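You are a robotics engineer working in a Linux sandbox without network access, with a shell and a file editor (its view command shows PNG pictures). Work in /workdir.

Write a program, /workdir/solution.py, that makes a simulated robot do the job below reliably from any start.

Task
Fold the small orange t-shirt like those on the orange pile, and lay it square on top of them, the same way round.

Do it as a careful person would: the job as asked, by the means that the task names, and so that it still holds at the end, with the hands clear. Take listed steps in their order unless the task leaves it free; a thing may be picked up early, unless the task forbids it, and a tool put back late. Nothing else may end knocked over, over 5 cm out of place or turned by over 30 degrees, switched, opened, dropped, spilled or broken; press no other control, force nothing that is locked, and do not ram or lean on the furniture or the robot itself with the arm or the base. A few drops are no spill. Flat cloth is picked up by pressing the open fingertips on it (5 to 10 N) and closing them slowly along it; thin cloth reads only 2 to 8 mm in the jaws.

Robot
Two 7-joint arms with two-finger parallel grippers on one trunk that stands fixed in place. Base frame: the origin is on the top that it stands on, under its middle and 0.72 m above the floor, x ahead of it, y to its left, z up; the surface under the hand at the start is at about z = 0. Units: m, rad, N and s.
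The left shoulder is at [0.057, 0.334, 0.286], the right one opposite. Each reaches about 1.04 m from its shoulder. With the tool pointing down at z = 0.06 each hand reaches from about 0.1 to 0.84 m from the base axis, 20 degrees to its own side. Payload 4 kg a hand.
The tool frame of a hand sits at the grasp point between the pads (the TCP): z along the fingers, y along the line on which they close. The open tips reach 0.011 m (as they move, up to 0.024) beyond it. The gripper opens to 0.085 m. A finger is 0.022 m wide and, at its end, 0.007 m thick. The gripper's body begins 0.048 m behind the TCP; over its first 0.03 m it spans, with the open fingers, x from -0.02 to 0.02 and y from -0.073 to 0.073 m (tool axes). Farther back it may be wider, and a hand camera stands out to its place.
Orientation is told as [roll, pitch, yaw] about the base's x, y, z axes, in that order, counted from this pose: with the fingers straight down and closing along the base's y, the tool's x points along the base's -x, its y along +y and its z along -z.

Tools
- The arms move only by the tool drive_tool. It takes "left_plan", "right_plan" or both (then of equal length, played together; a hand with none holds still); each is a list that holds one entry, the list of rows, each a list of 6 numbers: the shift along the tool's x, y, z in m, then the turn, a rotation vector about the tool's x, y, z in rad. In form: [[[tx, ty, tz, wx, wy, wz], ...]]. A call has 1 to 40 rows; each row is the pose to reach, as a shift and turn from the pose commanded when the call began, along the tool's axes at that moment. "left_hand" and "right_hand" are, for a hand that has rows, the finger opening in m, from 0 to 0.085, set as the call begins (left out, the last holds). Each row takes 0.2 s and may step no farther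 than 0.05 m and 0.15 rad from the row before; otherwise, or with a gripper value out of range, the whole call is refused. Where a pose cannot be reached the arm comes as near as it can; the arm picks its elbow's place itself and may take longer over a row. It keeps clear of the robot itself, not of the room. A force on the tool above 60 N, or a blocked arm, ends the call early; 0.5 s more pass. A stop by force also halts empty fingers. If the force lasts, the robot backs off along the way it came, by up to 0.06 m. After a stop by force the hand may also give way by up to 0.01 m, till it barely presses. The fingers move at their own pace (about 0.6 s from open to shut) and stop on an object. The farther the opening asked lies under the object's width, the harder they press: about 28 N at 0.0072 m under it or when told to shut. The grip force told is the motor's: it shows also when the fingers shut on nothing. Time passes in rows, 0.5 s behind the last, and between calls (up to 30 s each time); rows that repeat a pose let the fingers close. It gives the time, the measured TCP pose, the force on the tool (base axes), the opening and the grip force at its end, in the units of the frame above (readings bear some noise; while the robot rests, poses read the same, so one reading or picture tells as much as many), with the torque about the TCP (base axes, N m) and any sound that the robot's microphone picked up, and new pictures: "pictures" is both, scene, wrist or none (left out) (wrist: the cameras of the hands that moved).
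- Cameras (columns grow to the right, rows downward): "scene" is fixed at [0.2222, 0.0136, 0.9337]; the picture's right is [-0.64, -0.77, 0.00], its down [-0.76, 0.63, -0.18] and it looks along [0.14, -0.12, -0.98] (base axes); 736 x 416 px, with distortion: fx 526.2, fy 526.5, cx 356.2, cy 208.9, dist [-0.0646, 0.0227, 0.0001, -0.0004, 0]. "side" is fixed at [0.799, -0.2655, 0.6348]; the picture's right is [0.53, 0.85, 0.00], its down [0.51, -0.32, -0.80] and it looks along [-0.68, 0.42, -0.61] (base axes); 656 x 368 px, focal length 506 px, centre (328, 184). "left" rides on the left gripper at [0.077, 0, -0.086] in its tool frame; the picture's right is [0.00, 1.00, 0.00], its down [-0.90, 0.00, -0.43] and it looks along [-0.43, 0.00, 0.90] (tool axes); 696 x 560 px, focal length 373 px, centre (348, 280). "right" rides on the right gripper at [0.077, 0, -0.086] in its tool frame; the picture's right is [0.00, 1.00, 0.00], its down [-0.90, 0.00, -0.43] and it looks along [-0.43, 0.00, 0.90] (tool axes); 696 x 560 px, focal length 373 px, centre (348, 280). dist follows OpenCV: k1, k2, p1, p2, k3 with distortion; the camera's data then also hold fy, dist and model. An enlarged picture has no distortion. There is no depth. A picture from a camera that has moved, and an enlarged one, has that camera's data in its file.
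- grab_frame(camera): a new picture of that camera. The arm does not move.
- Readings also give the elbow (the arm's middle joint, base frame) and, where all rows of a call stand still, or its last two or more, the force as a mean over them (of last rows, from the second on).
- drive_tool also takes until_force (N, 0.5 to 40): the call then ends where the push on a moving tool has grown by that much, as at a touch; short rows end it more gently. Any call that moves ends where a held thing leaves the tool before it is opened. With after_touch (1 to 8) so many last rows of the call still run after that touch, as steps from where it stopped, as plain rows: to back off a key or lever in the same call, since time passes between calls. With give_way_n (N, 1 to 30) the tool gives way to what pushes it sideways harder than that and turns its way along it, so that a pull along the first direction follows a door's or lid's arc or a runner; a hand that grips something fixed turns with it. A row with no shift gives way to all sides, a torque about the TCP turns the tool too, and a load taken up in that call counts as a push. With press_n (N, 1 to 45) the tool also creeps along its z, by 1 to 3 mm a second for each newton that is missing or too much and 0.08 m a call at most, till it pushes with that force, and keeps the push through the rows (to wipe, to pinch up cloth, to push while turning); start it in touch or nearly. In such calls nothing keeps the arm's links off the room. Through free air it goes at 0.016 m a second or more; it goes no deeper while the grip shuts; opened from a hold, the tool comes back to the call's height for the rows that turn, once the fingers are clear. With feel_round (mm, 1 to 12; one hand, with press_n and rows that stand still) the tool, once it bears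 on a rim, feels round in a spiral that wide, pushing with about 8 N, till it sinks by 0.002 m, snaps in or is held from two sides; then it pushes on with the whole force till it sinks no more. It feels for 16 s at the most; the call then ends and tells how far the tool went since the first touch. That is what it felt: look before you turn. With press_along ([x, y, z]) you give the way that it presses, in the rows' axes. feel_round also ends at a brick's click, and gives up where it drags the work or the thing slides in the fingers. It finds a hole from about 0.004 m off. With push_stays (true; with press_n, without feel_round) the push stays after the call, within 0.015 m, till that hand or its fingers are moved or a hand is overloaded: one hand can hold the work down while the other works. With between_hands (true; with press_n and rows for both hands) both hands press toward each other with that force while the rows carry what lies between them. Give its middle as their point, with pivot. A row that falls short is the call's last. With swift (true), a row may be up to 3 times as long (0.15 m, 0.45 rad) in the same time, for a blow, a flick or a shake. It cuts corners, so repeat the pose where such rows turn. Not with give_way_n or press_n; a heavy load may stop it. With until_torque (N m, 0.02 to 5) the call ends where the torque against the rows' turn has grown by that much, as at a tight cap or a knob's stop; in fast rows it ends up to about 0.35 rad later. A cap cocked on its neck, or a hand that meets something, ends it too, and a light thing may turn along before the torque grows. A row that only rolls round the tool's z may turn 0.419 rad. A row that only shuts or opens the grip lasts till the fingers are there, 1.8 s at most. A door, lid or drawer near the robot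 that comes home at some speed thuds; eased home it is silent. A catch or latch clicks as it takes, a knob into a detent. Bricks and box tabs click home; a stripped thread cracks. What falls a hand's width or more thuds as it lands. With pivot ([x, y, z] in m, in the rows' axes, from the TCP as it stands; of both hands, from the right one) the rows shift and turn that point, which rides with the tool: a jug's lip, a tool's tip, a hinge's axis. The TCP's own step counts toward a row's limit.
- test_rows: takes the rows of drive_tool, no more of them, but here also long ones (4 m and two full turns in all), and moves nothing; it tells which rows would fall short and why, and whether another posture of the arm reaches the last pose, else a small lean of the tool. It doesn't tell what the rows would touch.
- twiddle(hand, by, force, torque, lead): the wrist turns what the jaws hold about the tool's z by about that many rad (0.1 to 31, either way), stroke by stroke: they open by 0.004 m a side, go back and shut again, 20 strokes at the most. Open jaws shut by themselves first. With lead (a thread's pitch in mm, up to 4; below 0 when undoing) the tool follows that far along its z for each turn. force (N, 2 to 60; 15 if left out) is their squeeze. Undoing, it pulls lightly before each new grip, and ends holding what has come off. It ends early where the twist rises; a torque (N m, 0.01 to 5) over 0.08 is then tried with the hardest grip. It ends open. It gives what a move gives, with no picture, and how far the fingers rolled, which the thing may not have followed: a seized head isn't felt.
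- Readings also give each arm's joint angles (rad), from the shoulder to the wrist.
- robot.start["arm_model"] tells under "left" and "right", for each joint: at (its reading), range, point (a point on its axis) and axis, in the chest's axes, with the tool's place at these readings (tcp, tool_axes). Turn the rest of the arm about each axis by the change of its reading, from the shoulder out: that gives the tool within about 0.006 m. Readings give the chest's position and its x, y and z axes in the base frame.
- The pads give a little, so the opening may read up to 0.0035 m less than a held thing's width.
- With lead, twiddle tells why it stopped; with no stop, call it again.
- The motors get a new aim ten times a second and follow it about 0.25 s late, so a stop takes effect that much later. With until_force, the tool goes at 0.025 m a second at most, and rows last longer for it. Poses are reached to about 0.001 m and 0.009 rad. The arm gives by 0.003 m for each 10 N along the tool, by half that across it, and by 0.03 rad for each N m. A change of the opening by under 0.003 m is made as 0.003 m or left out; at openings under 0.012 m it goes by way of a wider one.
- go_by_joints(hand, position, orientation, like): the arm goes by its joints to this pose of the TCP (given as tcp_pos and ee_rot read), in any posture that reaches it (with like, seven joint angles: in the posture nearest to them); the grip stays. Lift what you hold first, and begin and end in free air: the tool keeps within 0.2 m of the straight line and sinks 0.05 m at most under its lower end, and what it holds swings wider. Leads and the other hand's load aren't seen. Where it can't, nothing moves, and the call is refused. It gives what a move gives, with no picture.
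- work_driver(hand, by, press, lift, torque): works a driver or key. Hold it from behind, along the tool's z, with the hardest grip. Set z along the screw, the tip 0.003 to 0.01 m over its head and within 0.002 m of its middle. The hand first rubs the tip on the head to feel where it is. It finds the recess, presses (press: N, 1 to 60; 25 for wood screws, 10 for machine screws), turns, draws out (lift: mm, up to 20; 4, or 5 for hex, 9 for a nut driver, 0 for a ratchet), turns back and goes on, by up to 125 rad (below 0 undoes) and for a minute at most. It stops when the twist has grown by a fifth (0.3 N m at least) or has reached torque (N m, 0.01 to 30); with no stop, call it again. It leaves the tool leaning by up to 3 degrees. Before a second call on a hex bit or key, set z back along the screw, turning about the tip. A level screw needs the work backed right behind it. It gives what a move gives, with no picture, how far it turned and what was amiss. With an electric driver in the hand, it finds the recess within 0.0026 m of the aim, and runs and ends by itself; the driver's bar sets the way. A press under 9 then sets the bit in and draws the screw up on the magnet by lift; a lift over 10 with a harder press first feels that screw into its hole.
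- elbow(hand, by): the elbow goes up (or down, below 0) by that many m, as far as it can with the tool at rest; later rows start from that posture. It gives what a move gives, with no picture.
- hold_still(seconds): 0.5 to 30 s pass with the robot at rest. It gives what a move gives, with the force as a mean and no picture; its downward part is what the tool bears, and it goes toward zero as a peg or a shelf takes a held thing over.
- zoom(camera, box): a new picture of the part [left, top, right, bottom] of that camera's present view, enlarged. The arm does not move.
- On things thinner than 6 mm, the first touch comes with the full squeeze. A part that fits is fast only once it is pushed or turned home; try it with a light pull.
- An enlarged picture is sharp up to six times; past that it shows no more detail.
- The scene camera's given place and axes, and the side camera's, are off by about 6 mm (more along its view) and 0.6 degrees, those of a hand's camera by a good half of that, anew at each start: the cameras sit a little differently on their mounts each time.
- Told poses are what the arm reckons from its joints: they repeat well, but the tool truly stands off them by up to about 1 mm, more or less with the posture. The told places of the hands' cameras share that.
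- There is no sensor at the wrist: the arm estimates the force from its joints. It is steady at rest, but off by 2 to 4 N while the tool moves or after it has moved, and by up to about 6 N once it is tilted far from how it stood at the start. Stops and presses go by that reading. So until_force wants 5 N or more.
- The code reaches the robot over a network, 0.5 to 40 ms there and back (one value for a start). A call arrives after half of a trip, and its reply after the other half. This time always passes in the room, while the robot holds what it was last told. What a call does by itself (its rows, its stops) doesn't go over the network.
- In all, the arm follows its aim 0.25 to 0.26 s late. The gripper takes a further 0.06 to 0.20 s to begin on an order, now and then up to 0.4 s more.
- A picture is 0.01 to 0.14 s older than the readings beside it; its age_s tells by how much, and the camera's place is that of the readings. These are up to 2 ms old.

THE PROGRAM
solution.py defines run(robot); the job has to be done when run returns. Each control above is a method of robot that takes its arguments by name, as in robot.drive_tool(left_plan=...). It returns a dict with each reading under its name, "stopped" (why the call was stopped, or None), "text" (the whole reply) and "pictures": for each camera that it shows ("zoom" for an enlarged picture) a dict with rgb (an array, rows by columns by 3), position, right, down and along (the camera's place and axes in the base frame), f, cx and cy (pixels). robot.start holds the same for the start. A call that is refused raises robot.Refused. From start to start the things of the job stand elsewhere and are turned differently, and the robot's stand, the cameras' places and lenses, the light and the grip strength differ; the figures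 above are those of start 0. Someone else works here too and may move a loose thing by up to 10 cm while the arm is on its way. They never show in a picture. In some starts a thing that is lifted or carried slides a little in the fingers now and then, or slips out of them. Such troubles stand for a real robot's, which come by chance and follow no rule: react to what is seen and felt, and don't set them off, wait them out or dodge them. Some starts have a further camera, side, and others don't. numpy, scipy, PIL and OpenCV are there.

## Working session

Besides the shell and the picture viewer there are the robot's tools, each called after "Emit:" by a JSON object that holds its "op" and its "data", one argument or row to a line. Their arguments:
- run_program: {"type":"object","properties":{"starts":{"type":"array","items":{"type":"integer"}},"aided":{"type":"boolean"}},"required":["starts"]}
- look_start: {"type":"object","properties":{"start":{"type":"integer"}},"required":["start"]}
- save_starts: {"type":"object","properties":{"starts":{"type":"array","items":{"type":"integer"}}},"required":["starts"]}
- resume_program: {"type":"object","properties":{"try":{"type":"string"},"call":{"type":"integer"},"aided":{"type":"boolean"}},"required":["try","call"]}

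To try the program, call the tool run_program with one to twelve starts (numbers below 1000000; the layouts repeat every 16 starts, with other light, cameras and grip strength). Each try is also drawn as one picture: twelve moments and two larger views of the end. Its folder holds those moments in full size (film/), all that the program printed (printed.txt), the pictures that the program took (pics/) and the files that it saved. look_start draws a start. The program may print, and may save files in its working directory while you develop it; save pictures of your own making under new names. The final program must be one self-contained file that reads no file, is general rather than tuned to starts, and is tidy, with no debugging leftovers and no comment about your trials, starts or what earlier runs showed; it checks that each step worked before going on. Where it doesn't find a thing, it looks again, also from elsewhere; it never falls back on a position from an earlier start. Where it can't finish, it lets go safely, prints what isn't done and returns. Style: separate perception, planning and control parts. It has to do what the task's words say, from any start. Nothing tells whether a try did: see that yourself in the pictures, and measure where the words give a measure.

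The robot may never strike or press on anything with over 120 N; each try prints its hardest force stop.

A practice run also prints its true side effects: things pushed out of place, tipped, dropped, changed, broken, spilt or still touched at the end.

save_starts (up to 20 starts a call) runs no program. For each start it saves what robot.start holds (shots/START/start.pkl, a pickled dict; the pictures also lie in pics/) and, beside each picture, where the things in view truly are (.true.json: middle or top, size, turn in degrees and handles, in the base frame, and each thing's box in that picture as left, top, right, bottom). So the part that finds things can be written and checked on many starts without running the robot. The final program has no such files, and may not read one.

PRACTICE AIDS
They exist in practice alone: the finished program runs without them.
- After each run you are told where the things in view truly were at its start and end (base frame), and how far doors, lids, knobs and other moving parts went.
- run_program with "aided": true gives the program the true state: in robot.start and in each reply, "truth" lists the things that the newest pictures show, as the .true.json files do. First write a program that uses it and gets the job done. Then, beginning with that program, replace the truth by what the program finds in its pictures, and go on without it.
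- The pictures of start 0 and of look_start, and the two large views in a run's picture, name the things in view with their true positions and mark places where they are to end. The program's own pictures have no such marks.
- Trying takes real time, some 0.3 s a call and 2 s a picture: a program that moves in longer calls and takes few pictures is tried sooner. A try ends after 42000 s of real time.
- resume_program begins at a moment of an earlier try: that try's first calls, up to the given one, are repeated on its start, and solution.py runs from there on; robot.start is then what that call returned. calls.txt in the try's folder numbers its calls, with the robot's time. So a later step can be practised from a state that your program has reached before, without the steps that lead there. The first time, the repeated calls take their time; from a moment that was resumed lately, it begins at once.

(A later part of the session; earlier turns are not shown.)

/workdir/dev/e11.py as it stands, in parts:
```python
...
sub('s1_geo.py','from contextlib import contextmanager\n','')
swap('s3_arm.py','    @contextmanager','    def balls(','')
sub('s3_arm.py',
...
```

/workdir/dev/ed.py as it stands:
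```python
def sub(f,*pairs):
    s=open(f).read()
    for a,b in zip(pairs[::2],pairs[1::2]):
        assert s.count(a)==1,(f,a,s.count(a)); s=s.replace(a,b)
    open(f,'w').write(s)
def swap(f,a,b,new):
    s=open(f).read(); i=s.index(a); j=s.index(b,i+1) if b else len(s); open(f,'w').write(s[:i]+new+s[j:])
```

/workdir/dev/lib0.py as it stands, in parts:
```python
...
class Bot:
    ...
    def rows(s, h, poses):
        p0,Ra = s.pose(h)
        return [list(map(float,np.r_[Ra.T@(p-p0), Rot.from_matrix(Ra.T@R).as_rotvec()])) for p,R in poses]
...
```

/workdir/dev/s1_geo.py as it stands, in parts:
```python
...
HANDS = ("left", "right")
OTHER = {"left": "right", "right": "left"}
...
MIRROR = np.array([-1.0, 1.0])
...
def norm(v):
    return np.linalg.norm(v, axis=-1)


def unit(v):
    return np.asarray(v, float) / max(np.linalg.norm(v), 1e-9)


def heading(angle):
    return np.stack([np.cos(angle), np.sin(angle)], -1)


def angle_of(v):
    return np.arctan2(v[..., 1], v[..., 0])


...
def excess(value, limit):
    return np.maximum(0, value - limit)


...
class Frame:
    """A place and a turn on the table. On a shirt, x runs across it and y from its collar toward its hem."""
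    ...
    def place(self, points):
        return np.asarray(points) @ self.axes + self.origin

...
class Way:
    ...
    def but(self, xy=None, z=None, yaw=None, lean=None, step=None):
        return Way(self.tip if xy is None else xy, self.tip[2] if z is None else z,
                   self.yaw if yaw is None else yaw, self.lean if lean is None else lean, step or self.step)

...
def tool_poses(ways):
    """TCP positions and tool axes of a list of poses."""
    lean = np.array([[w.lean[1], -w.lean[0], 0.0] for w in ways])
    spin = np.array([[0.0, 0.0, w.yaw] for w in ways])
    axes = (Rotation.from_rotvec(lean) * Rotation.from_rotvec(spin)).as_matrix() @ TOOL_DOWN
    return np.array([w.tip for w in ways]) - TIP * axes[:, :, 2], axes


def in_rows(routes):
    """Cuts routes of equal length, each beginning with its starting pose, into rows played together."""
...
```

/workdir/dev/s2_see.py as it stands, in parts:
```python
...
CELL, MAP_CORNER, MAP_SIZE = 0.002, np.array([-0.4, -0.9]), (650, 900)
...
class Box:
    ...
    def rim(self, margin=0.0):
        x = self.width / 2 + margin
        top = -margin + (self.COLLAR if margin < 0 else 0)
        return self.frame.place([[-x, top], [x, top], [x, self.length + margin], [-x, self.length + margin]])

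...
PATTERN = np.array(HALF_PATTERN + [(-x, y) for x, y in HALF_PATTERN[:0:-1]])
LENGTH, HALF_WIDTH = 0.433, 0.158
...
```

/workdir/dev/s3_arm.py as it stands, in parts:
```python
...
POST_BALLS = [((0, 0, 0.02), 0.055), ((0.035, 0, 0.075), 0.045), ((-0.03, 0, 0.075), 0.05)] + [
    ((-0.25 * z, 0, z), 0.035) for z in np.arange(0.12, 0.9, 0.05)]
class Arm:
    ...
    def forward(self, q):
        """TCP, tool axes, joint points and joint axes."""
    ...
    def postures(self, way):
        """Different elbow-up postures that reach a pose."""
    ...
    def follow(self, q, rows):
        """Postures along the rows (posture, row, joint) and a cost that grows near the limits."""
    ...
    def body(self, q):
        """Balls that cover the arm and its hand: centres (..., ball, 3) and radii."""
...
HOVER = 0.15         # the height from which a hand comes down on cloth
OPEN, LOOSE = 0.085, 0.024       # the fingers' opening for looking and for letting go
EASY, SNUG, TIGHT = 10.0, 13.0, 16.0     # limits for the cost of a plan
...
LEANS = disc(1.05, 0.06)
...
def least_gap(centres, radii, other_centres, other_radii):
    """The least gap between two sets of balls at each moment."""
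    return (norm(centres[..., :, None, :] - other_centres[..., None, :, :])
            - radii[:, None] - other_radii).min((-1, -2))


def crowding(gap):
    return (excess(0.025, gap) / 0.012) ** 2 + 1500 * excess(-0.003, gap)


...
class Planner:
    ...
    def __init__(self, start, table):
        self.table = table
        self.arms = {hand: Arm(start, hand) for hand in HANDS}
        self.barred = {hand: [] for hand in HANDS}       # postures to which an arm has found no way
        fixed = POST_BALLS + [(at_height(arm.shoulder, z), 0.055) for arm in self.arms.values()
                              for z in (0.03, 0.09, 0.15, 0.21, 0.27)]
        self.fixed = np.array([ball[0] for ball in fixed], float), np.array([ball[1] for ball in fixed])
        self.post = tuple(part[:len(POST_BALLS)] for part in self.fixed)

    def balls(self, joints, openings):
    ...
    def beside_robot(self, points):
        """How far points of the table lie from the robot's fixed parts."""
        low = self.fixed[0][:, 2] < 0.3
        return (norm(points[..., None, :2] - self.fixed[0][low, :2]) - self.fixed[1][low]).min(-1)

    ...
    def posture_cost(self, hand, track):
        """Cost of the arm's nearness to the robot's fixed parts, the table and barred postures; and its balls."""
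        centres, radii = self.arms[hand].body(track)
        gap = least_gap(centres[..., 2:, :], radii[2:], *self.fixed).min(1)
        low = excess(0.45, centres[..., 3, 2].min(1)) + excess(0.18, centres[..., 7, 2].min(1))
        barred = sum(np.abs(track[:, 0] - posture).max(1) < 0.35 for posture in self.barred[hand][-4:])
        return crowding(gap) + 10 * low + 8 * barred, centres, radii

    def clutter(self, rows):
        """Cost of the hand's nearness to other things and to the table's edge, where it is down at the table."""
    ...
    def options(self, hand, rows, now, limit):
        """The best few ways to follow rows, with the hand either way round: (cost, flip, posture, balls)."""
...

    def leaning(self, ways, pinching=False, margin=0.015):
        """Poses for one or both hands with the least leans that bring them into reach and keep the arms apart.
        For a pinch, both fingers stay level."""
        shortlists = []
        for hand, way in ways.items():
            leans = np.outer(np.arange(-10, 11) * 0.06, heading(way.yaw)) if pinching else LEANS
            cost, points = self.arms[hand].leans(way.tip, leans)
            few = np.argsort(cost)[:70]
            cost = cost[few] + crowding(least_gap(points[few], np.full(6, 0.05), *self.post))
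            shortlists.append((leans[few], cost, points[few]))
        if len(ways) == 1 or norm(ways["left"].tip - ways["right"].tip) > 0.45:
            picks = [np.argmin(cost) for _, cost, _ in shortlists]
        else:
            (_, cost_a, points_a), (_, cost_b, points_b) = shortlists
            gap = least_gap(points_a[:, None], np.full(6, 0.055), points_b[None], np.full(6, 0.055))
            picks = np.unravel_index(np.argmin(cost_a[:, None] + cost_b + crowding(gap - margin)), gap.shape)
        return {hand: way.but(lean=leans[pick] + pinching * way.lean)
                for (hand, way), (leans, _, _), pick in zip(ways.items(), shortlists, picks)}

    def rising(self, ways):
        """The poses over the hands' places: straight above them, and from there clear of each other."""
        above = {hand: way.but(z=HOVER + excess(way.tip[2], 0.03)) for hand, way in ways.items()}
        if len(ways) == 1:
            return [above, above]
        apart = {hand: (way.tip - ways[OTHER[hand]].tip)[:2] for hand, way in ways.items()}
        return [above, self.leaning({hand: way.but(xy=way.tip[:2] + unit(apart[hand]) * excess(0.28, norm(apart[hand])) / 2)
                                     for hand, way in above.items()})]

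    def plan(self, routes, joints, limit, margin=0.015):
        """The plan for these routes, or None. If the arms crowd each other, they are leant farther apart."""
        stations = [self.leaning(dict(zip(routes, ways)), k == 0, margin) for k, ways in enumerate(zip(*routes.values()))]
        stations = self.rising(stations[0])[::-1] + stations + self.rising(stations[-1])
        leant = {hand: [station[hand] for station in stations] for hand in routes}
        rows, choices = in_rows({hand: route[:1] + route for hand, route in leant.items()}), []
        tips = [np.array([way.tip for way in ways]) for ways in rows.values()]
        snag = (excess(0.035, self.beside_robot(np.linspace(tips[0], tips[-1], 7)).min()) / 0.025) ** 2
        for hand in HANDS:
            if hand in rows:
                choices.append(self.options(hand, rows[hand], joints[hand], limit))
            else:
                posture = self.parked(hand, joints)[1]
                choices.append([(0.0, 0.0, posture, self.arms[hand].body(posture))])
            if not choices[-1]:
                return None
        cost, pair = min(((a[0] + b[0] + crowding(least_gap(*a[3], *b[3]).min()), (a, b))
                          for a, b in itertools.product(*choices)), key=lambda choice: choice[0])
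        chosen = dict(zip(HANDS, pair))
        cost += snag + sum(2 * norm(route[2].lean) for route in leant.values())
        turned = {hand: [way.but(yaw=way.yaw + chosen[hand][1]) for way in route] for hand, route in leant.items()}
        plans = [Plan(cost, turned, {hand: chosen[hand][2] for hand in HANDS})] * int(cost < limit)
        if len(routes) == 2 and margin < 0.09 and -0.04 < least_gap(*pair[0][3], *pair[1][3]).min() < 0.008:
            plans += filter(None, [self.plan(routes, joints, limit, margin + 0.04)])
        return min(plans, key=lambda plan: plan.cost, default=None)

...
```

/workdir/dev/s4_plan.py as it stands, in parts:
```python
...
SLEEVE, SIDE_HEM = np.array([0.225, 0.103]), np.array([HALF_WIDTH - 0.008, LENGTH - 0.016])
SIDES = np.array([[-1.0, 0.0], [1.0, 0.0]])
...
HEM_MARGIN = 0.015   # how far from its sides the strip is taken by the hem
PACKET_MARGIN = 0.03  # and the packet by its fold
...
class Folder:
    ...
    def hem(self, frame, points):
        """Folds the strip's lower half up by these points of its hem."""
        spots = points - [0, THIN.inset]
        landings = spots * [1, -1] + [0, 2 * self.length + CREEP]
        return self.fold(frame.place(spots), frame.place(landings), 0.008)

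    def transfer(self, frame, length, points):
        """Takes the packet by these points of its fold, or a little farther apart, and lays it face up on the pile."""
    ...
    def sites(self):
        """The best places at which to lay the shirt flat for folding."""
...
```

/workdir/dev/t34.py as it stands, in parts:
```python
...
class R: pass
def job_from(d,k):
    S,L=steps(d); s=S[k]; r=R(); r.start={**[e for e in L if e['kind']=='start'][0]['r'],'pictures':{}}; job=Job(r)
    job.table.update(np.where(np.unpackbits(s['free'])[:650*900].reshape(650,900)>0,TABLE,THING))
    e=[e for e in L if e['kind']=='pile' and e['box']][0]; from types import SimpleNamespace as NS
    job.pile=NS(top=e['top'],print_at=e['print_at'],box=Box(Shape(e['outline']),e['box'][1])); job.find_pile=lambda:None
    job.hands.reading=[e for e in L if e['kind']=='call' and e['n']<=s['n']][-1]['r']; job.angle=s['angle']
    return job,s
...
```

View /workdir/m.png

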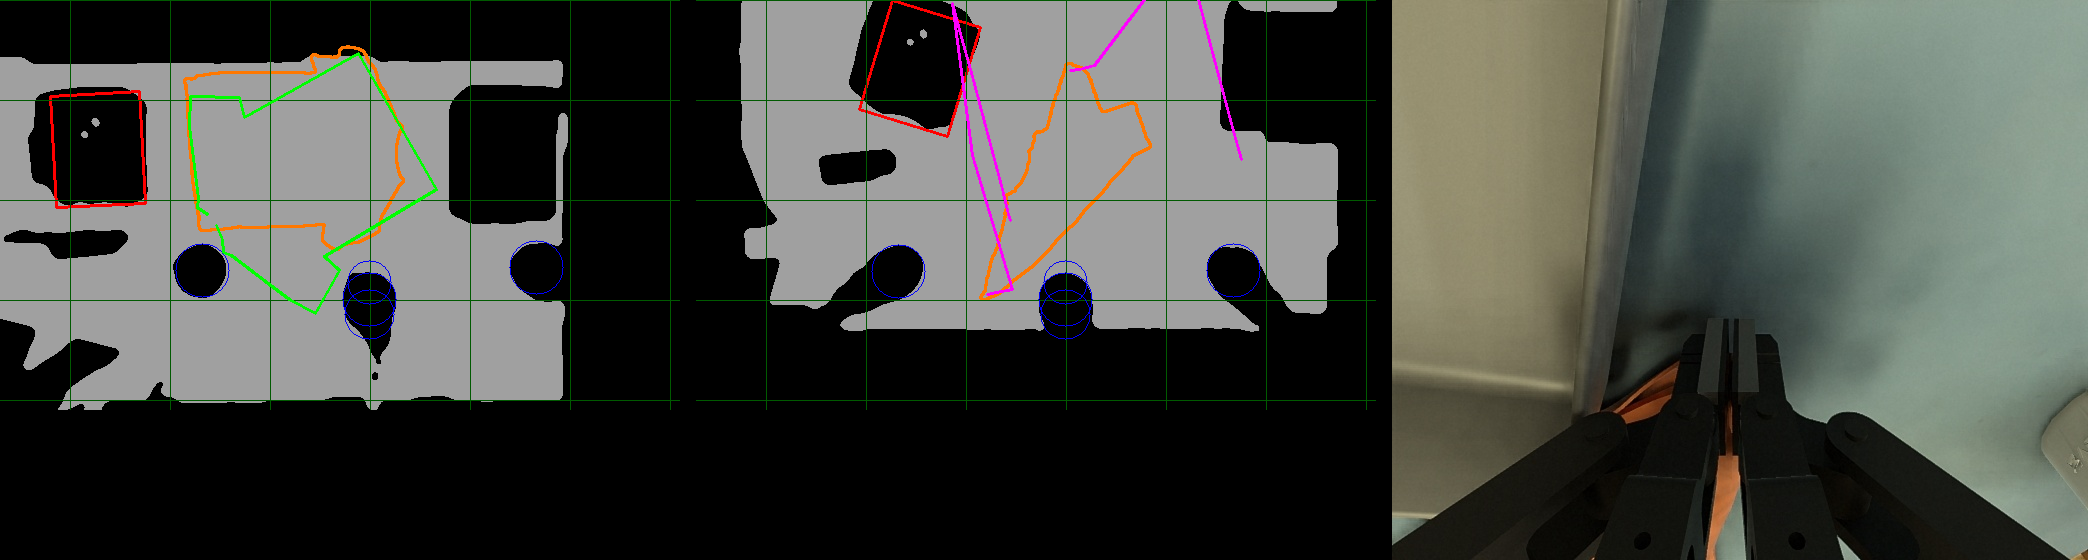

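```bash
cd /workdir/dev; export OMP_NUM_THREADS=1 OPENBLAS_NUM_THREADS=1; cat > t43.py <<'EOF'
from t42 import *
job,s=job_from(sys.argv[1],int(sys.argv[2])); F=job.folder; n=[0]
print(job.pile.box.frame.origin.round(2),np.degrees(job.pile.box.frame.angle),job.pile.box.width,job.pile.box.length,job.pile.top)
def cost(frame):
    self=F
    steps=[partial(self.side, frame, np.array([SLEEVE, SIDE_HEM]) * side, self.creases) for side in (1, MIRROR)]
    steps += [partial(self.hem, frame, SIDES * (self.creases[1] - HEM_MARGIN) + [0, LENGTH])]+[partial(self.transfer, frame, self.length, SIDES * (self.width/2 - PACKET_MARGIN) + [0, self.length])]
    n[0]+=1
    if n[0]<int(sys.argv[3]): print(np.degrees(frame.angle).round(),frame.origin.round(2),[p and round(p.cost,1) for p in (st() for st in steps)],flush=True)
    if n[0]==1:
        best=job.planner.best; job.planner.best=lambda c,j,l:[why(job.planner,x.routes,j) for x in c] and None; steps[3](); job.planner.best=best
    return np.inf
F.cost=cost; F.sites()
EOF
python t43.py ../runs/013_start15 6 16 | cut -c1-200
```

```text
[0.19 0.54] -87.06113014470709 0.17700000000000016 0.2225000000000002 0.032451281339214
195.0 [0.18 0.32] [np.float64(6.3), np.float64(0.6), None, np.float64(12.4)]
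    left 8 ['1.0+0.0+0.0 q7:0.02@1/52', '0.0+0.0+0.0 q4:0.28@9/52']
    right 0 ['54.3+18.4+0.0 q4:0.02@43/52', '160.5+120.7+0.0 q4:0.02@50/52']
    left 8 ['2.1+0.0+0.0 q7:0.02@1/51', '0.0+0.0+0.0 q4:0.31@8/51']
    right 0 ['54.6+11.4+0.0 q4:0.02@41/51', '162.2+143.7+0.0 q4:0.02@49/51']
    right 12 ['0.0+2.5+0.0 q7:0.27@34/54', '0.0+0.1+0.0 q6:0.42@20/54']
    left 6 ['2.9+1.2+0.0 q6:0.02@27/54', '43.5+52.2+0.5 q6:0.02@24/54']
    pair 36.9 gap -0.015@18 lean [[0.1, 0.3, 0.7, 0.6, 0.6, 0.7], [0.5, 0.1, 0.0, 0.0, 0.0, 0.0]]
    right 12 ['0.0+2.8+0.0 q7:0.26@31/48', '0.0+0.1+0.0 q6:0.50@16/48']
    left 6 ['1.4+1.7+0.0 q6:0.02@25/48', '33.7+3.0+0.0 q6:0.02@20/48']
    pair 32.1 gap -0.014@14 lean [[0.3, 0.3, 0.6, 0.6, 0.6, 0.7], [0.1, 0.0, 0.0, 0.0, 0.0, 0.0]]
195.0 [0.2  0.36] [np.float64(4.5), np.float64(0.6), None, np.float64(11.6)]
345.0 [ 0.2  -0.04] [np.float64(0.4), np.float64(11.4), None, None]
210.0 [0.14 0.32] [np.float64(5.2), np.float64(10.2), np.float64(3.0), np.float64(11.7)]
180.0 [0.24 0.32] [np.float64(8.7), np.float64(11.2), None, np.float64(6.7)]
120.0 [0.44 0.26] [np.float64(4.6), np.float64(4.1), np.float64(14.8), np.float64(5.2)]
135.0 [0.38 0.36] [np.float64(13.0), np.float64(5.0), None, None]
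75.0 [0.34 0.16] [None, np.float64(3.0), None, None]
30.0 [ 0.34 -0.1 ] [None, np.float64(9.0), np.float64(8.1), np.float64(3.1)]
255.0 [-0.12  0.36] [np.float64(10.5), None, None, None]
285.0 [-0.12 -0.04] [None, None, None, None]
255.0 [-0.12  0.32] [np.float64(12.4), None, None, None]
60.0 [0.34 0.14] [None, np.float64(9.3), None, np.float64(6.6)]
270.0 [-0.16  0.1 ] [None, None, None, None]
240.0 [-0.04  0.4 ] [None, None, None, None]
```

```bash
cd /workdir/dev; export OMP_NUM_THREADS=1 OPENBLAS_NUM_THREADS=1; cat > t50.py <<'EOF'
from t42 import *
job,s=job_from('../runs/013_start15',6); F=job.folder; P=job.planner; J=job.hands.joints
def detail(routes,margin):
    st=[P.leaning(dict(zip(routes,ways)),k==0,margin) for k,ways in enumerate(zip(*routes.values()))]
    st=P.rising(st[0])[::-1]+st+P.rising(st[-1]); R={h:[s[h] for s in st] for h in routes}; rows=in_rows({h:r[:1]+r for h,r in R.items()})
    ch=[P.options(h,rows[h],J[h],40) for h in HANDS]
    if not all(ch): print('   m',margin,'no options',list(map(len,ch))); return
    c,a,b=min(((a[0]+b[0]+crowding(least_gap(*a[3],*b[3]).min()),a,b) for a,b in itertools.product(*ch)),key=lambda x:x[0])
    D=norm(a[3][0][:,:,None]-b[3][0][:,None])-a[3][1][:,None]-b[3][1]; k,i,j=np.unravel_index(D.argmin(),D.shape)
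    print('   m',margin,'cost %.1f (%.1f %.1f) gap %.3f row %d/%d balls %d %d'%(c,a[0],b[0],D.min(),2*k,len(rows['left']),i,j),'gaps',np.round(1000*D.min((1,2))).astype(int).tolist())
for a,o in ((195,(.18,.32)),(195,(.2,.36))):
    f=Frame(o,np.radians(a)); print(a,o)
    P.best=lambda c,j,l:[[detail(x.routes,m) for m in (.015,.055,.095)] for x in c] and None
    F.hem(f,SIDES*(F.creases[1]-HEM_MARGIN)+[0,LENGTH])
    print(' T'); F.transfer(f,F.length,SIDES*(F.width/2-PACKET_MARGIN)+[0,F.length])
EOF
python t50.py | grep -v "no options" | cut -c1-230
```

```text
195 (0.18, 0.32)
   m 0.015 cost 27.9 (27.8 0.0) gap 0.033 row 26/36 balls 5 4 gaps [43, 43, 59, 59, 48, 47, 53, 58, 58, 58, 44, 43, 47, 33, 50, 52, 73, 98]
   m 0.055 cost 28.3 (28.3 0.0) gap 0.029 row 26/38 balls 3 3 gaps [43, 42, 46, 56, 58, 66, 92, 92, 92, 92, 92, 72, 55, 29, 64, 88, 93, 108, 112]
   m 0.095 cost 39.5 (39.5 0.0) gap 0.038 row 26/39 balls 4 4 gaps [43, 39, 48, 49, 57, 49, 72, 92, 91, 92, 93, 94, 75, 38, 39, 70, 93, 105, 109, 116]
 T
   m 0.015 cost 36.9 (4.3 2.6) gap -0.015 row 18/54 balls 14 10 gaps [97, 65, 12, 12, 12, -2, -8, -8, -13, -15, -8, -11, -5, -8, -4, 4, 16, 11, 16, 16, 17, 18, 18, 17, 23, 23, 125]
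   m 0.055 cost 10.6 (9.0 0.3) gap 0.011 row 16/53 balls 14 10 gaps [104, 81, 44, 44, 44, 21, 17, 13, 11, 20, 25, 28, 39, 35, 39, 38, 26, 28, 40, 40, 40, 39, 40, 39, 39, 83, 178]
   m 0.095 cost 31.2 (9.3 20.7) gap 0.011 row 18/59 balls 14 10 gaps [88, 107, 96, 82, 82, 67, 21, 17, 13, 11, 20, 27, 32, 45, 51, 63, 65, 57, 32, 13, 47, 77, 74, 81, 81, 80, 80, 80, 123, 178]
   m 0.015 cost 32.1 (3.3 1.0) gap -0.014 row 14/48 balls 14 10 gaps [97, -7, -7, -7, -10, -11, -10, -14, -9, -12, -6, 0, 12, 22, 12, 22, 30, 30, 32, 36, 36, 34, 34, 105]
   m 0.055 cost 9.1 (8.9 0.2) gap 0.026 row 32/52 balls 0 11 gaps [104, 79, 40, 40, 40, 37, 34, 32, 27, 30, 26, 31, 35, 31, 34, 38, 26, 31, 36, 36, 36, 36, 36, 34, 34, 105]
   m 0.095 cost 9.5 (7.5 2.0) gap 0.025 row 34/53 balls 0 11 gaps [104, 98, 79, 79, 79, 43, 37, 32, 31, 36, 41, 49, 64, 68, 76, 79, 53, 25, 57, 77, 77, 81, 83, 82, 82, 82, 178]
195 (0.2, 0.36)
 T
   m 0.015 cost 25.0 (2.4 0.5) gap -0.012 row 18/53 balls 14 10 gaps [91, 60, -5, -5, -5, -6, -6, -7, -10, -12, -3, -6, -3, -5, 0, 9, 11, 16, 16, 16, 18, 18, 18, 23, 23, 72, 178]
   m 0.055 cost 11.0 (8.1 0.3) gap 0.006 row 18/55 balls 14 10 gaps [98, 88, 59, 45, 45, 36, 20, 15, 12, 6, 12, 23, 32, 39, 35, 38, 37, 27, 29, 40, 40, 40, 39, 40, 39, 39, 83, 178]
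   m 0.095 cost 14.8 (7.8 4.4) gap 0.006 row 18/58 balls 14 10 gaps [66, 106, 97, 82, 82, 67, 20, 15, 12, 6, 12, 23, 40, 56, 59, 68, 70, 46, 22, 30, 67, 75, 78, 81, 80, 80, 80, 100, 149]
   m 0.015 cost 27.8 (2.2 1.0) gap -0.013 row 16/52 balls 14 10 gaps [91, 62, 2, 2, 2, -6, -10, -10, -13, -12, -2, -6, -3, 2, 12, 22, 12, 22, 30, 30, 32, 36, 36, 34, 34, 105]
   m 0.055 cost 8.6 (7.4 1.1) gap 0.021 row 34/53 balls 0 11 gaps [98, 87, 56, 41, 41, 38, 35, 32, 26, 22, 32, 38, 36, 34, 34, 38, 39, 21, 36, 37, 36, 36, 37, 36, 34, 34, 178]
   m 0.095 cost 10.1 (8.1 2.0) gap 0.024 row 18/53 balls 14 10 gaps [98, 106, 94, 88, 88, 67, 42, 35, 25, 24, 33, 48, 64, 70, 75, 76, 55, 25, 57, 77, 77, 81, 83, 82, 82, 82, 178]
```

```bash
cd /workdir/dev; export OMP_NUM_THREADS=1 OPENBLAS_NUM_THREADS=1; cat > t51.py <<'EOF'
from t42 import *
np.set_printoptions(precision=2,suppress=True,linewidth=200)
job,s=job_from('../runs/013_start15',6); F=job.folder; P=job.planner; J=job.hands.joints
print(P.arms['left'].limits.T)
def detail(routes,margin,h='left'):
    if routes['left'][0].tip[0]>routes['right'][0].tip[0]: return
    st=[P.leaning(dict(zip(routes,ways)),k==0,margin) for k,ways in enumerate(zip(*routes.values()))]
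    st=P.rising(st[0])[::-1]+st+P.rising(st[-1]); R={h:[s[h] for s in st] for h in routes}; rows=in_rows({h:r[:1]+r for h,r in R.items()})
    arm=P.arms[h]
    for flip in (0,np.pi):
        fl=[w.but(yaw=w.yaw+flip) for w in rows[h]]; q=arm.postures(fl[0]); tr,c=arm.follow(q,fl); e=P.posture_cost(h,tr)[0]; i=np.argmin(c+e); print(flip,c[i],e[i])
        if c[i]+e[i]<60:
          for k in range(10,len(fl),2):
            t=tool_poses([fl[k]])[0]; print(k,fl[k].tip,fl[k].lean,tr[i,k],'%.3f'%norm(arm.forward(tr[i,k][None])[0]-t)[0],'%.3f'%least_gap(arm.body(tr[i,k])[0][2:],arm.body(tr[i,k])[1][2:],*P.fixed))
f=Frame((.18,.32),np.radians(195))
P.best=lambda c,j,l:[detail(x.routes,.015) for x in c] and None
F.hem(f,SIDES*(F.creases[1]-HEM_MARGIN)+[0,LENGTH])
EOF
python t51.py | cut -c1-200
```

```text
[[-3.05 -2.2  -3.05  0.03 -3.05 -2.04 -3.05]
 [ 3.05  2.2   3.05  2.53  3.05  2.04  3.05]]
0 0.5259207396176344 36.381994610445986
10 [ 0.21 -0.05  0.09] [0.12 0.06] [ 0.58  0.83 -1.16  1.87  0.96  1.18  0.73] 0.000 0.094
12 [ 0.2  -0.    0.13] [0.12 0.04] [ 0.45  0.71 -1.28  1.99  0.88  1.17  0.74] 0.000 0.104
14 [0.19 0.05 0.16] [0.12 0.  ] [ 0.2   0.56 -1.49  2.13  0.77  1.12  0.79] 0.000 0.097
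16 [0.17 0.12 0.16] [0.12 0.  ] [-0.04  0.49 -1.69  2.32  0.73  1.03  0.78] 0.000 0.104
18 [0.16 0.15 0.12] [0.12 0.15] [ 0.21  0.51 -1.45  2.37  0.73  1.03  0.7 ] 0.000 0.093
20 [0.15 0.19 0.09] [0.12 0.3 ] [ 0.46  0.61 -1.24  2.42  0.76  1.04  0.57] 0.000 0.069
22 [0.14 0.23 0.05] [0.2 0.5] [ 0.81  0.8  -0.99  2.43  0.83  1.07  0.33] 0.000 0.044
24 [0.13 0.27 0.02] [0.18 0.66] [ 0.92  1.   -0.85  2.43  0.88  1.04  0.24] 0.000 0.018
26 [0.13 0.27 0.08] [0.18 0.66] [ 0.82  0.83 -1.    2.41  0.69  1.16  0.39] 0.000 0.018
28 [0.13 0.27 0.14] [0.18 0.66] [ 0.69  0.66 -1.17  2.36  0.51  1.32  0.55] 0.000 0.018
30 [0.13 0.27 0.2 ] [0.18 0.66] [ 0.51  0.5  -1.33  2.27  0.38  1.5   0.72] 0.000 0.018
32 [0.1  0.26 0.2 ] [0.11 0.44] [ 0.07  0.32 -1.73  2.32  0.3   1.36  0.87] 0.000 -0.000
34 [0.07 0.25 0.2 ] [0.04 0.23] [-0.29  0.46 -2.25  2.38  0.29  1.3   0.71] 0.000 -0.014
3.141592653589793 0.5480383530103143 36.361235241788556
10 [ 0.21 -0.05  0.09] [0.12 0.06] [ 0.75  0.64 -0.8   1.88  0.71  0.97 -2.18] 0.000 0.115
12 [ 0.2  -0.    0.13] [0.12 0.04] [ 0.63  0.49 -0.89  1.99  0.63  0.95 -2.13] 0.000 0.117
14 [0.19 0.05 0.16] [0.12 0.  ] [ 0.39  0.27 -1.04  2.13  0.46  0.9  -1.96] 0.000 0.128
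16 [0.17 0.12 0.16] [0.12 0.  ] [ 0.11  0.06 -1.15  2.32  0.25  0.77 -1.71] 0.000 0.121
18 [0.16 0.15 0.12] [0.12 0.15] [ 0.38  0.26 -1.08  2.37  0.5   0.85 -2.09] 0.000 0.093
20 [0.15 0.19 0.09] [0.12 0.3 ] [ 0.62  0.44 -0.94  2.42  0.62  0.88 -2.33] 0.000 0.069
22 [0.14 0.23 0.05] [0.2 0.5] [ 0.95  0.68 -0.76  2.43  0.73  0.93 -2.64] 0.000 0.044
24 [0.13 0.27 0.02] [0.18 0.66] [ 1.04  0.9  -0.65  2.44  0.8   0.9  -2.74] 0.000 0.018
26 [0.13 0.27 0.08] [0.18 0.66] [ 0.94  0.71 -0.79  2.42  0.61  1.05 -2.58] 0.000 0.018
28 [0.13 0.27 0.14] [0.18 0.66] [ 0.81  0.52 -0.93  2.36  0.44  1.23 -2.4 ] 0.000 0.018
30 [0.13 0.27 0.2 ] [0.18 0.66] [ 0.66  0.33 -1.03  2.27  0.32  1.42 -2.2 ] 0.000 0.018
32 [0.1  0.26 0.2 ] [0.11 0.44] [ 0.33 -0.06 -1.12  2.32  0.11  1.28 -1.76] 0.001 0.000
34 [0.07 0.25 0.2 ] [0.04 0.23] [ 0.38 -0.43 -0.75  2.38 -0.15  1.27 -1.26] 0.000 -0.014
```

```bash
cd /workdir/dev; export OMP_NUM_THREADS=1 OPENBLAS_NUM_THREADS=1; cat > e13.py <<'EOF'
from ed import *
swap('s3_arm.py','    def rising(self, ways):','    def plan(self','''    def rising(self, ways):
        """The poses over the hands' places: straight above them, and from there clear of each other. The hand that
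        has more room gives way more."""
        above = {hand: way.but(z=HOVER + excess(way.tip[2], 0.03)) for hand, way in ways.items()}
        if len(ways) == 1:
            return [above, above]
        apart = {hand: (way.tip - ways[OTHER[hand]].tip)[:2] for hand, way in ways.items()}
        moves = {hand: unit(line) * excess(0.28, norm(line)) for hand, line in apart.items()}
        room = {hand: np.clip(self.beside_robot(ways[hand].tip[:2] + moves[hand] / 2), 0.01, 0.15) ** 2 for hand in ways}
        return [above, self.leaning({hand: way.but(xy=way.tip[:2] + moves[hand] * room[hand] / sum(room.values()))
                                     for hand, way in above.items()})]

''')
EOF
python e13.py; python t43.py ../runs/013_start15 6 13 | grep -v "^    " | sed 's/np.float64//g'; python t43.py ../runs/013_start5 2 13 | grep -v "^    " | sed 's/np.float64//g'
```

```text
[0.19 0.54] -87.06113014470709 0.17700000000000016 0.2225000000000002 0.032451281339214
195.0 [0.18 0.32] [(6.3), (0.6), None, (11.9)]
195.0 [0.2  0.36] [(4.5), (0.6), None, (11.3)]
345.0 [ 0.2  -0.04] [(0.4), (11.4), None, None]
210.0 [0.14 0.32] [(5.2), (10.2), (14.9), (11.7)]
180.0 [0.24 0.32] [(8.7), (11.2), None, (6.7)]
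120.0 [0.44 0.26] [(4.6), (4.1), (15.2), (4.9)]
135.0 [0.38 0.36] [(13.0), (5.0), None, (9.7)]
75.0 [0.34 0.16] [None, (3.0), None, None]
30.0 [ 0.34 -0.1 ] [None, (9.0), (7.8), (3.1)]
255.0 [-0.12  0.36] [(10.5), None, None, None]
285.0 [-0.12 -0.04] [None, None, None, None]
255.0 [-0.12  0.32] [(12.4), None, None, None]
[ 0.3  -0.39] -227.44137209246614 0.17900000000000016 0.2220000000000002 0.02994726106454707
240.0 [0.1  0.02] [(4.1), (0.3), None, None]
345.0 [ 0.18 -0.3 ] [(5.0), (6.7), (7.2), None]
255.0 [ 0.1  -0.08] [None, (6.1), (8.6), None]
225.0 [0.14 0.04] [(2.5), (5.5), (11.2), None]
330.0 [ 0.12 -0.3 ] [(0.6), (11.1), (8.5), None]
0.0 [ 0.24 -0.3 ] [(15.9), (9.6), (2.2), None]
255.0 [ 0.08 -0.04] [None, None, (15.0), None]
345.0 [ 0.22 -0.32] [None, (3.2), (1.8), None]
255.0 [ 0.14 -0.1 ] [None, None, (1.6), None]
240.0 [0.14 0.  ] [None, (5.0), (3.3), None]
270.0 [ 0.06 -0.12] [None, (15.8), None, None]
165.0 [0.3  0.16] [(9.9), (2.7), (7.8), None]
```

```bash
cd /workdir/dev; export OMP_NUM_THREADS=1 OPENBLAS_NUM_THREADS=1; cat > t50.py <<'EOF'
"""t50.py dir step angle,x,y steps: details of the plans at a site"""
from t42 import *
job,s=job_from(sys.argv[1],int(sys.argv[2])); F=job.folder; P=job.planner; J=job.hands.joints; lines=[]
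def detail(routes,margin):
    st=[P.leaning(dict(zip(routes,ways)),k==0,margin) for k,ways in enumerate(zip(*routes.values()))]
    st=P.rising(st[0])[::-1]+st+P.rising(st[-1]); R={h:[s[h] for s in st] for h in routes}; rows=in_rows({h:r[:1]+r for h,r in R.items()}); txt=[]
    for h in HANDS:
        best=(1e9,'')
        for flip in (0,np.pi):
            fl=[w.but(yaw=w.yaw+flip) for w in rows[h]]; q=P.arms[h].postures(fl[0])
            if len(q):
                tr,c=P.arms[h].follow(q,fl); e,cen,rad=P.posture_cost(h,tr); i=np.argmin(c+e); lim=P.arms[h].limits; room=np.minimum(tr[i]-lim[:,0],lim[:,1]-tr[i]); k,j=np.unravel_index(np.argmin(room),room.shape)
                g=least_gap(cen[i,:,2:],rad[2:],*P.fixed)
                best=min(best,(c[i]+e[i]+P.clutter(fl),f"{h[0]} {c[i]:.0f}+{e[i]:.0f}+{P.clutter(fl):.0f} q{j+1}@{k} fix{1000*g.min():.0f}@{g.argmin()}/{len(fl)}"))
        txt.append(best[1])
    ch=[P.options(h,rows[h],J[h],40) for h in HANDS]
    if all(ch):
        c,a,b=min(((a[0]+b[0]+crowding(least_gap(*a[3],*b[3]).min()),a,b) for a,b in itertools.product(*ch)),key=lambda x:x[0])
        D=norm(a[3][0][:,:,None]-b[3][0][:,None])-a[3][1][:,None]-b[3][1]; k,i,j=np.unravel_index(D.argmin(),D.shape); txt.append('cost %.1f gap %.3f@%d balls %d %d'%(c,D.min(),2*k,i,j))
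    print('   ',margin,*txt); lines.extend((np.array([w.tip[:2] for w in rows[h]]),(255,0,255)) for h in HANDS)
a,*o=map(float,sys.argv[3].split(',')); f=Frame(o,np.radians(a))
P.best=lambda c,j,l:[[detail(x.routes,m) for m in (.015,.055)] for x in c] and None
if 'H' in sys.argv[4]: F.hem(f,SIDES*(F.creases[1]-HEM_MARGIN)+[0,LENGTH])
if 'T' in sys.argv[4]: F.transfer(f,F.length,SIDES*(F.width/2-PACKET_MARGIN)+[0,F.length])
im=np.repeat((job.table.to_rim>0)[...,None]*np.uint8(160),3,2); px=lambda p:((np.asarray(p)[...,:2]-MAP_CORNER)/CELL)[...,::-1].astype('i4')
for g in np.arange(-.8,.9,.2): cv2.line(im,*map(tuple,px([[g,-.9],[g,.9]]).tolist()),(0,90,0)); cv2.line(im,*map(tuple,px([[-.4,g],[.9,g]]).tolist()),(0,90,0))
for c,r in zip(*P.fixed):
    if c[2]<.1: cv2.circle(im,tuple(px(c).tolist()),int(r/CELL),(255,0,0),1)
for Q,col in lines[:4]+[(f.place(PATTERN),(0,255,0)),(job.pile.box.rim()[[1,2,3,0]],(0,0,255))]: cv2.polylines(im,[px(Q)],False,col,2)
cv2.imwrite('/workdir/m.png',im[::-1,::-1][100:650,50:850])
EOF
python t50.py ../runs/013_start15 6 195,.18,.32 H;  python t50.py ../runs/013_start5 2 345,.18,-.3 T
```

```text
    0.015 l 0+0+0 q4@25 fix60@28/36 r 0+38+0 q4@8 fix-19@35/36 cost 58.4 gap -0.010@10 balls 10 14
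    0.055 l 0+0+0 q4@26 fix120@32/38 r 0+57+0 q4@10 fix-28@28/38
    0.015 l 1+23+0 q4@25 fix-12@36/37 r 0+0+0 q6@31 fix106@27/37 cost 23.9 gap 0.038@28 balls 5 4
    0.055 l 1+23+0 q4@26 fix-12@37/38 r 0+0+0 q6@15 fix118@26/38 cost 15.1 gap 0.028@26 balls 3 3
    0.015 l 0+107+0 q4@8 fix-49@35/43 r 0+0+0 q4@34 fix148@31/43
    0.055 l 0+122+0 q4@8 fix-55@35/43 r 0+0+0 q4@35 fix119@30/43
    0.015 l 0+92+0 q4@38 fix-43@35/43 r 0+0+0 q4@34 fix157@30/43
    0.055 l 0+141+0 q4@8 fix-62@35/43 r 0+0+0 q4@35 fix161@14/43
    0.015 l 25+1+0 q4@44 fix47@45/46 r 1+0+0 q4@32 fix49@8/46 cost 44.0 gap -0.009@14 balls 10 14
    0.055 l 25+1+0 q4@43 fix48@44/45 r 1+0+0 q4@31 fix41@8/45 cost 32.7 gap -0.003@24 balls 11 14
    0.015 l 28+1+0 q4@43 fix23@44/45 r 1+0+0 q4@31 fix46@44/45 cost 266.0 gap -0.094@2 balls 4 7
    0.055 l 19+1+0 q4@45 fix42@45/46 r 1+0+0 q4@32 fix40@8/46 cost 25.7 gap 0.004@30 balls 11 14
```

View /workdir/m.png

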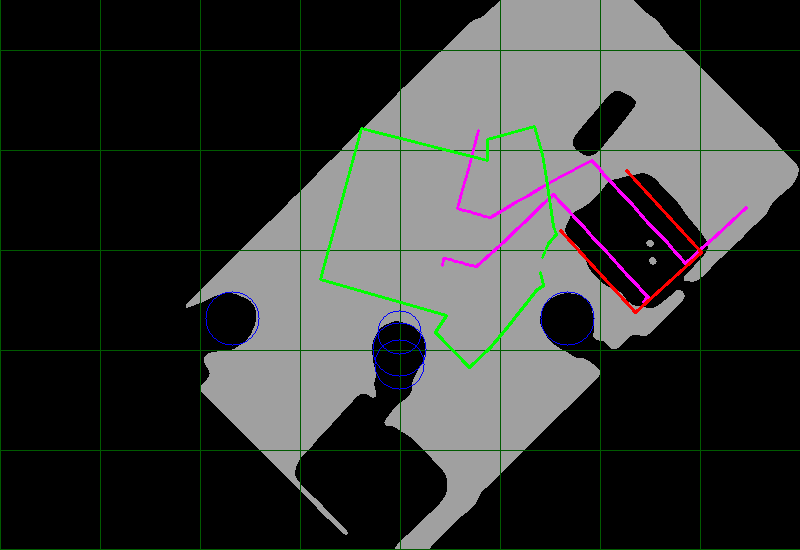

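```bash
cd /workdir/dev; export OMP_NUM_THREADS=1 OPENBLAS_NUM_THREADS=1; cat > e14.py <<'EOF'
from ed import *
swap('s3_arm.py','    def leaning(self','    def plan(self','''    def shortlist(self, hand, way, pinching=False):
        """The leans that best bring a pose into reach, their rough costs, and points along the arm for each.
        For a pinch, both fingers stay level."""
        leans = np.outer(np.arange(-10, 11) * 0.06, heading(way.yaw)) if pinching else LEANS
        cost, points = self.arms[hand].leans(way.tip, leans)
        few = np.argsort(cost)[:70]
        return leans[few], cost[few] + crowding(least_gap(points[few], np.full(6, 0.05), *self.fixed)), points[few]

    def leaning(self, ways, pinching=False, margin=0.015):
        """Poses for one or both hands with the least leans that bring them into reach and keep the arms apart."""
        shortlists = [self.shortlist(hand, way, pinching) for hand, way in ways.items()]
        if len(ways) == 1 or norm(ways["left"].tip - ways["right"].tip) > 0.45:
            picks = [np.argmin(cost) for _, cost, _ in shortlists]
        else:
            (_, cost_a, points_a), (_, cost_b, points_b) = shortlists
            gap = least_gap(points_a[:, None], np.full(6, 0.055), points_b[None], np.full(6, 0.055))
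            picks = np.unravel_index(np.argmin(cost_a[:, None] + cost_b + crowding(gap - margin)), gap.shape)
        return {hand: way.but(lean=leans[pick] + pinching * way.lean)
                for (hand, way), (leans, _, _), pick in zip(ways.items(), shortlists, picks)}

    def parting(self, hand, way, other):
        """Poses to which a hand can draw away from the other one, each with a rough cost."""
        away = angle_of(way.tip - other.tip)
        moves = [np.zeros(2)] + [far * heading(away + turn) for far in (0.08, 0.16) for turn in (-0.8, 0.0, 0.8)]
        ways = [way.but(xy=way.tip[:2] + move) for move in moves]
        return [(self.shortlist(hand, way)[1].min() + 20 * excess(0.08, self.beside_robot(way.tip)) + 10 * move @ move, way)
                for way, move in zip(ways, moves)]

    def rising(self, ways):
        """The poses over the hands' places: straight above them, and from there clear of each other."""
        above = {hand: way.but(z=HOVER + excess(way.tip[2], 0.03)) for hand, way in ways.items()}
        if len(ways) == 1 or norm(ways["left"].tip - ways["right"].tip) > APART:
            return [above, above]
        pairs = itertools.product(*(self.parting(hand, way, above[OTHER[hand]]) for hand, way in above.items()))
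        pair = min(pairs, key=lambda pair: pair[0][0] + pair[1][0] + 60 * excess(APART, norm(pair[0][1].tip - pair[1][1].tip)))
        return [above, self.leaning({hand: way for hand, (_, way) in zip(above, pair)})]

''')
sub('s3_arm.py','''        self.post = tuple(part[:len(POST_BALLS)] for part in self.fixed)
''','','''OPEN, LOOSE''','''APART = 0.26         # how far apart the hands are where each can move by its joints
OPEN, LOOSE''')
EOF
python e14.py; time python t43.py ../runs/013_start15 6 10 | grep -v "^    " | sed 's/np.float64//g' &  python t43.py ../runs/013_start5 2 13 | grep -v "^    " | sed 's/np.float64//g' > o2.txt; wait; cat o2.txt
```

```text
[0.19 0.54] -87.06113014470709 0.17700000000000016 0.2225000000000002 0.032451281339214
195.0 [0.18 0.32] [(5.9), (0.6), (2.6), (12.4)]
195.0 [0.2  0.36] [(4.4), (0.6), (6.0), (11.5)]
345.0 [ 0.2  -0.04] [(0.4), (11.4), None, None]
210.0 [0.14 0.32] [(3.6), (10.2), (2.8), (11.7)]
180.0 [0.24 0.32] [(8.0), (11.2), (14.3), (6.7)]
120.0 [0.44 0.26] [(4.7), (4.1), (15.5), (4.9)]
135.0 [0.38 0.36] [(11.6), (5.0), None, (7.9)]
75.0 [0.34 0.16] [None, (3.0), None, None]
30.0 [ 0.34 -0.1 ] [None, (9.0), (7.0), (3.1)]
[ 0.3  -0.39] -227.44137209246614 0.17900000000000016 0.2220000000000002 0.02994726106454707
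240.0 [0.1  0.02] [(3.5), (0.3), None, None]
345.0 [ 0.18 -0.3 ] [(5.0), (6.4), (2.9), (6.9)]
255.0 [ 0.1  -0.08] [(7.8), (6.1), (5.9), None]
225.0 [0.14 0.04] [(2.5), (5.5), (11.3), None]
330.0 [ 0.12 -0.3 ] [(0.6), (10.5), (4.2), (7.9)]
0.0 [ 0.24 -0.3 ] [(15.9), (7.1), (2.7), (7.0)]
255.0 [ 0.08 -0.04] [None, None, (6.5), None]
345.0 [ 0.22 -0.32] [None, (2.6), (1.9), (7.1)]
255.0 [ 0.14 -0.1 ] [None, None, (1.0), None]
240.0 [0.14 0.  ] [None, (5.0), (3.3), None]
270.0 [ 0.06 -0.12] [None, (15.8), (12.5), None]
165.0 [0.3  0.16] [(9.8), (2.7), (6.0), None]
real	0m47.338s
user	0m46.520s
sys	0m0.379s
```

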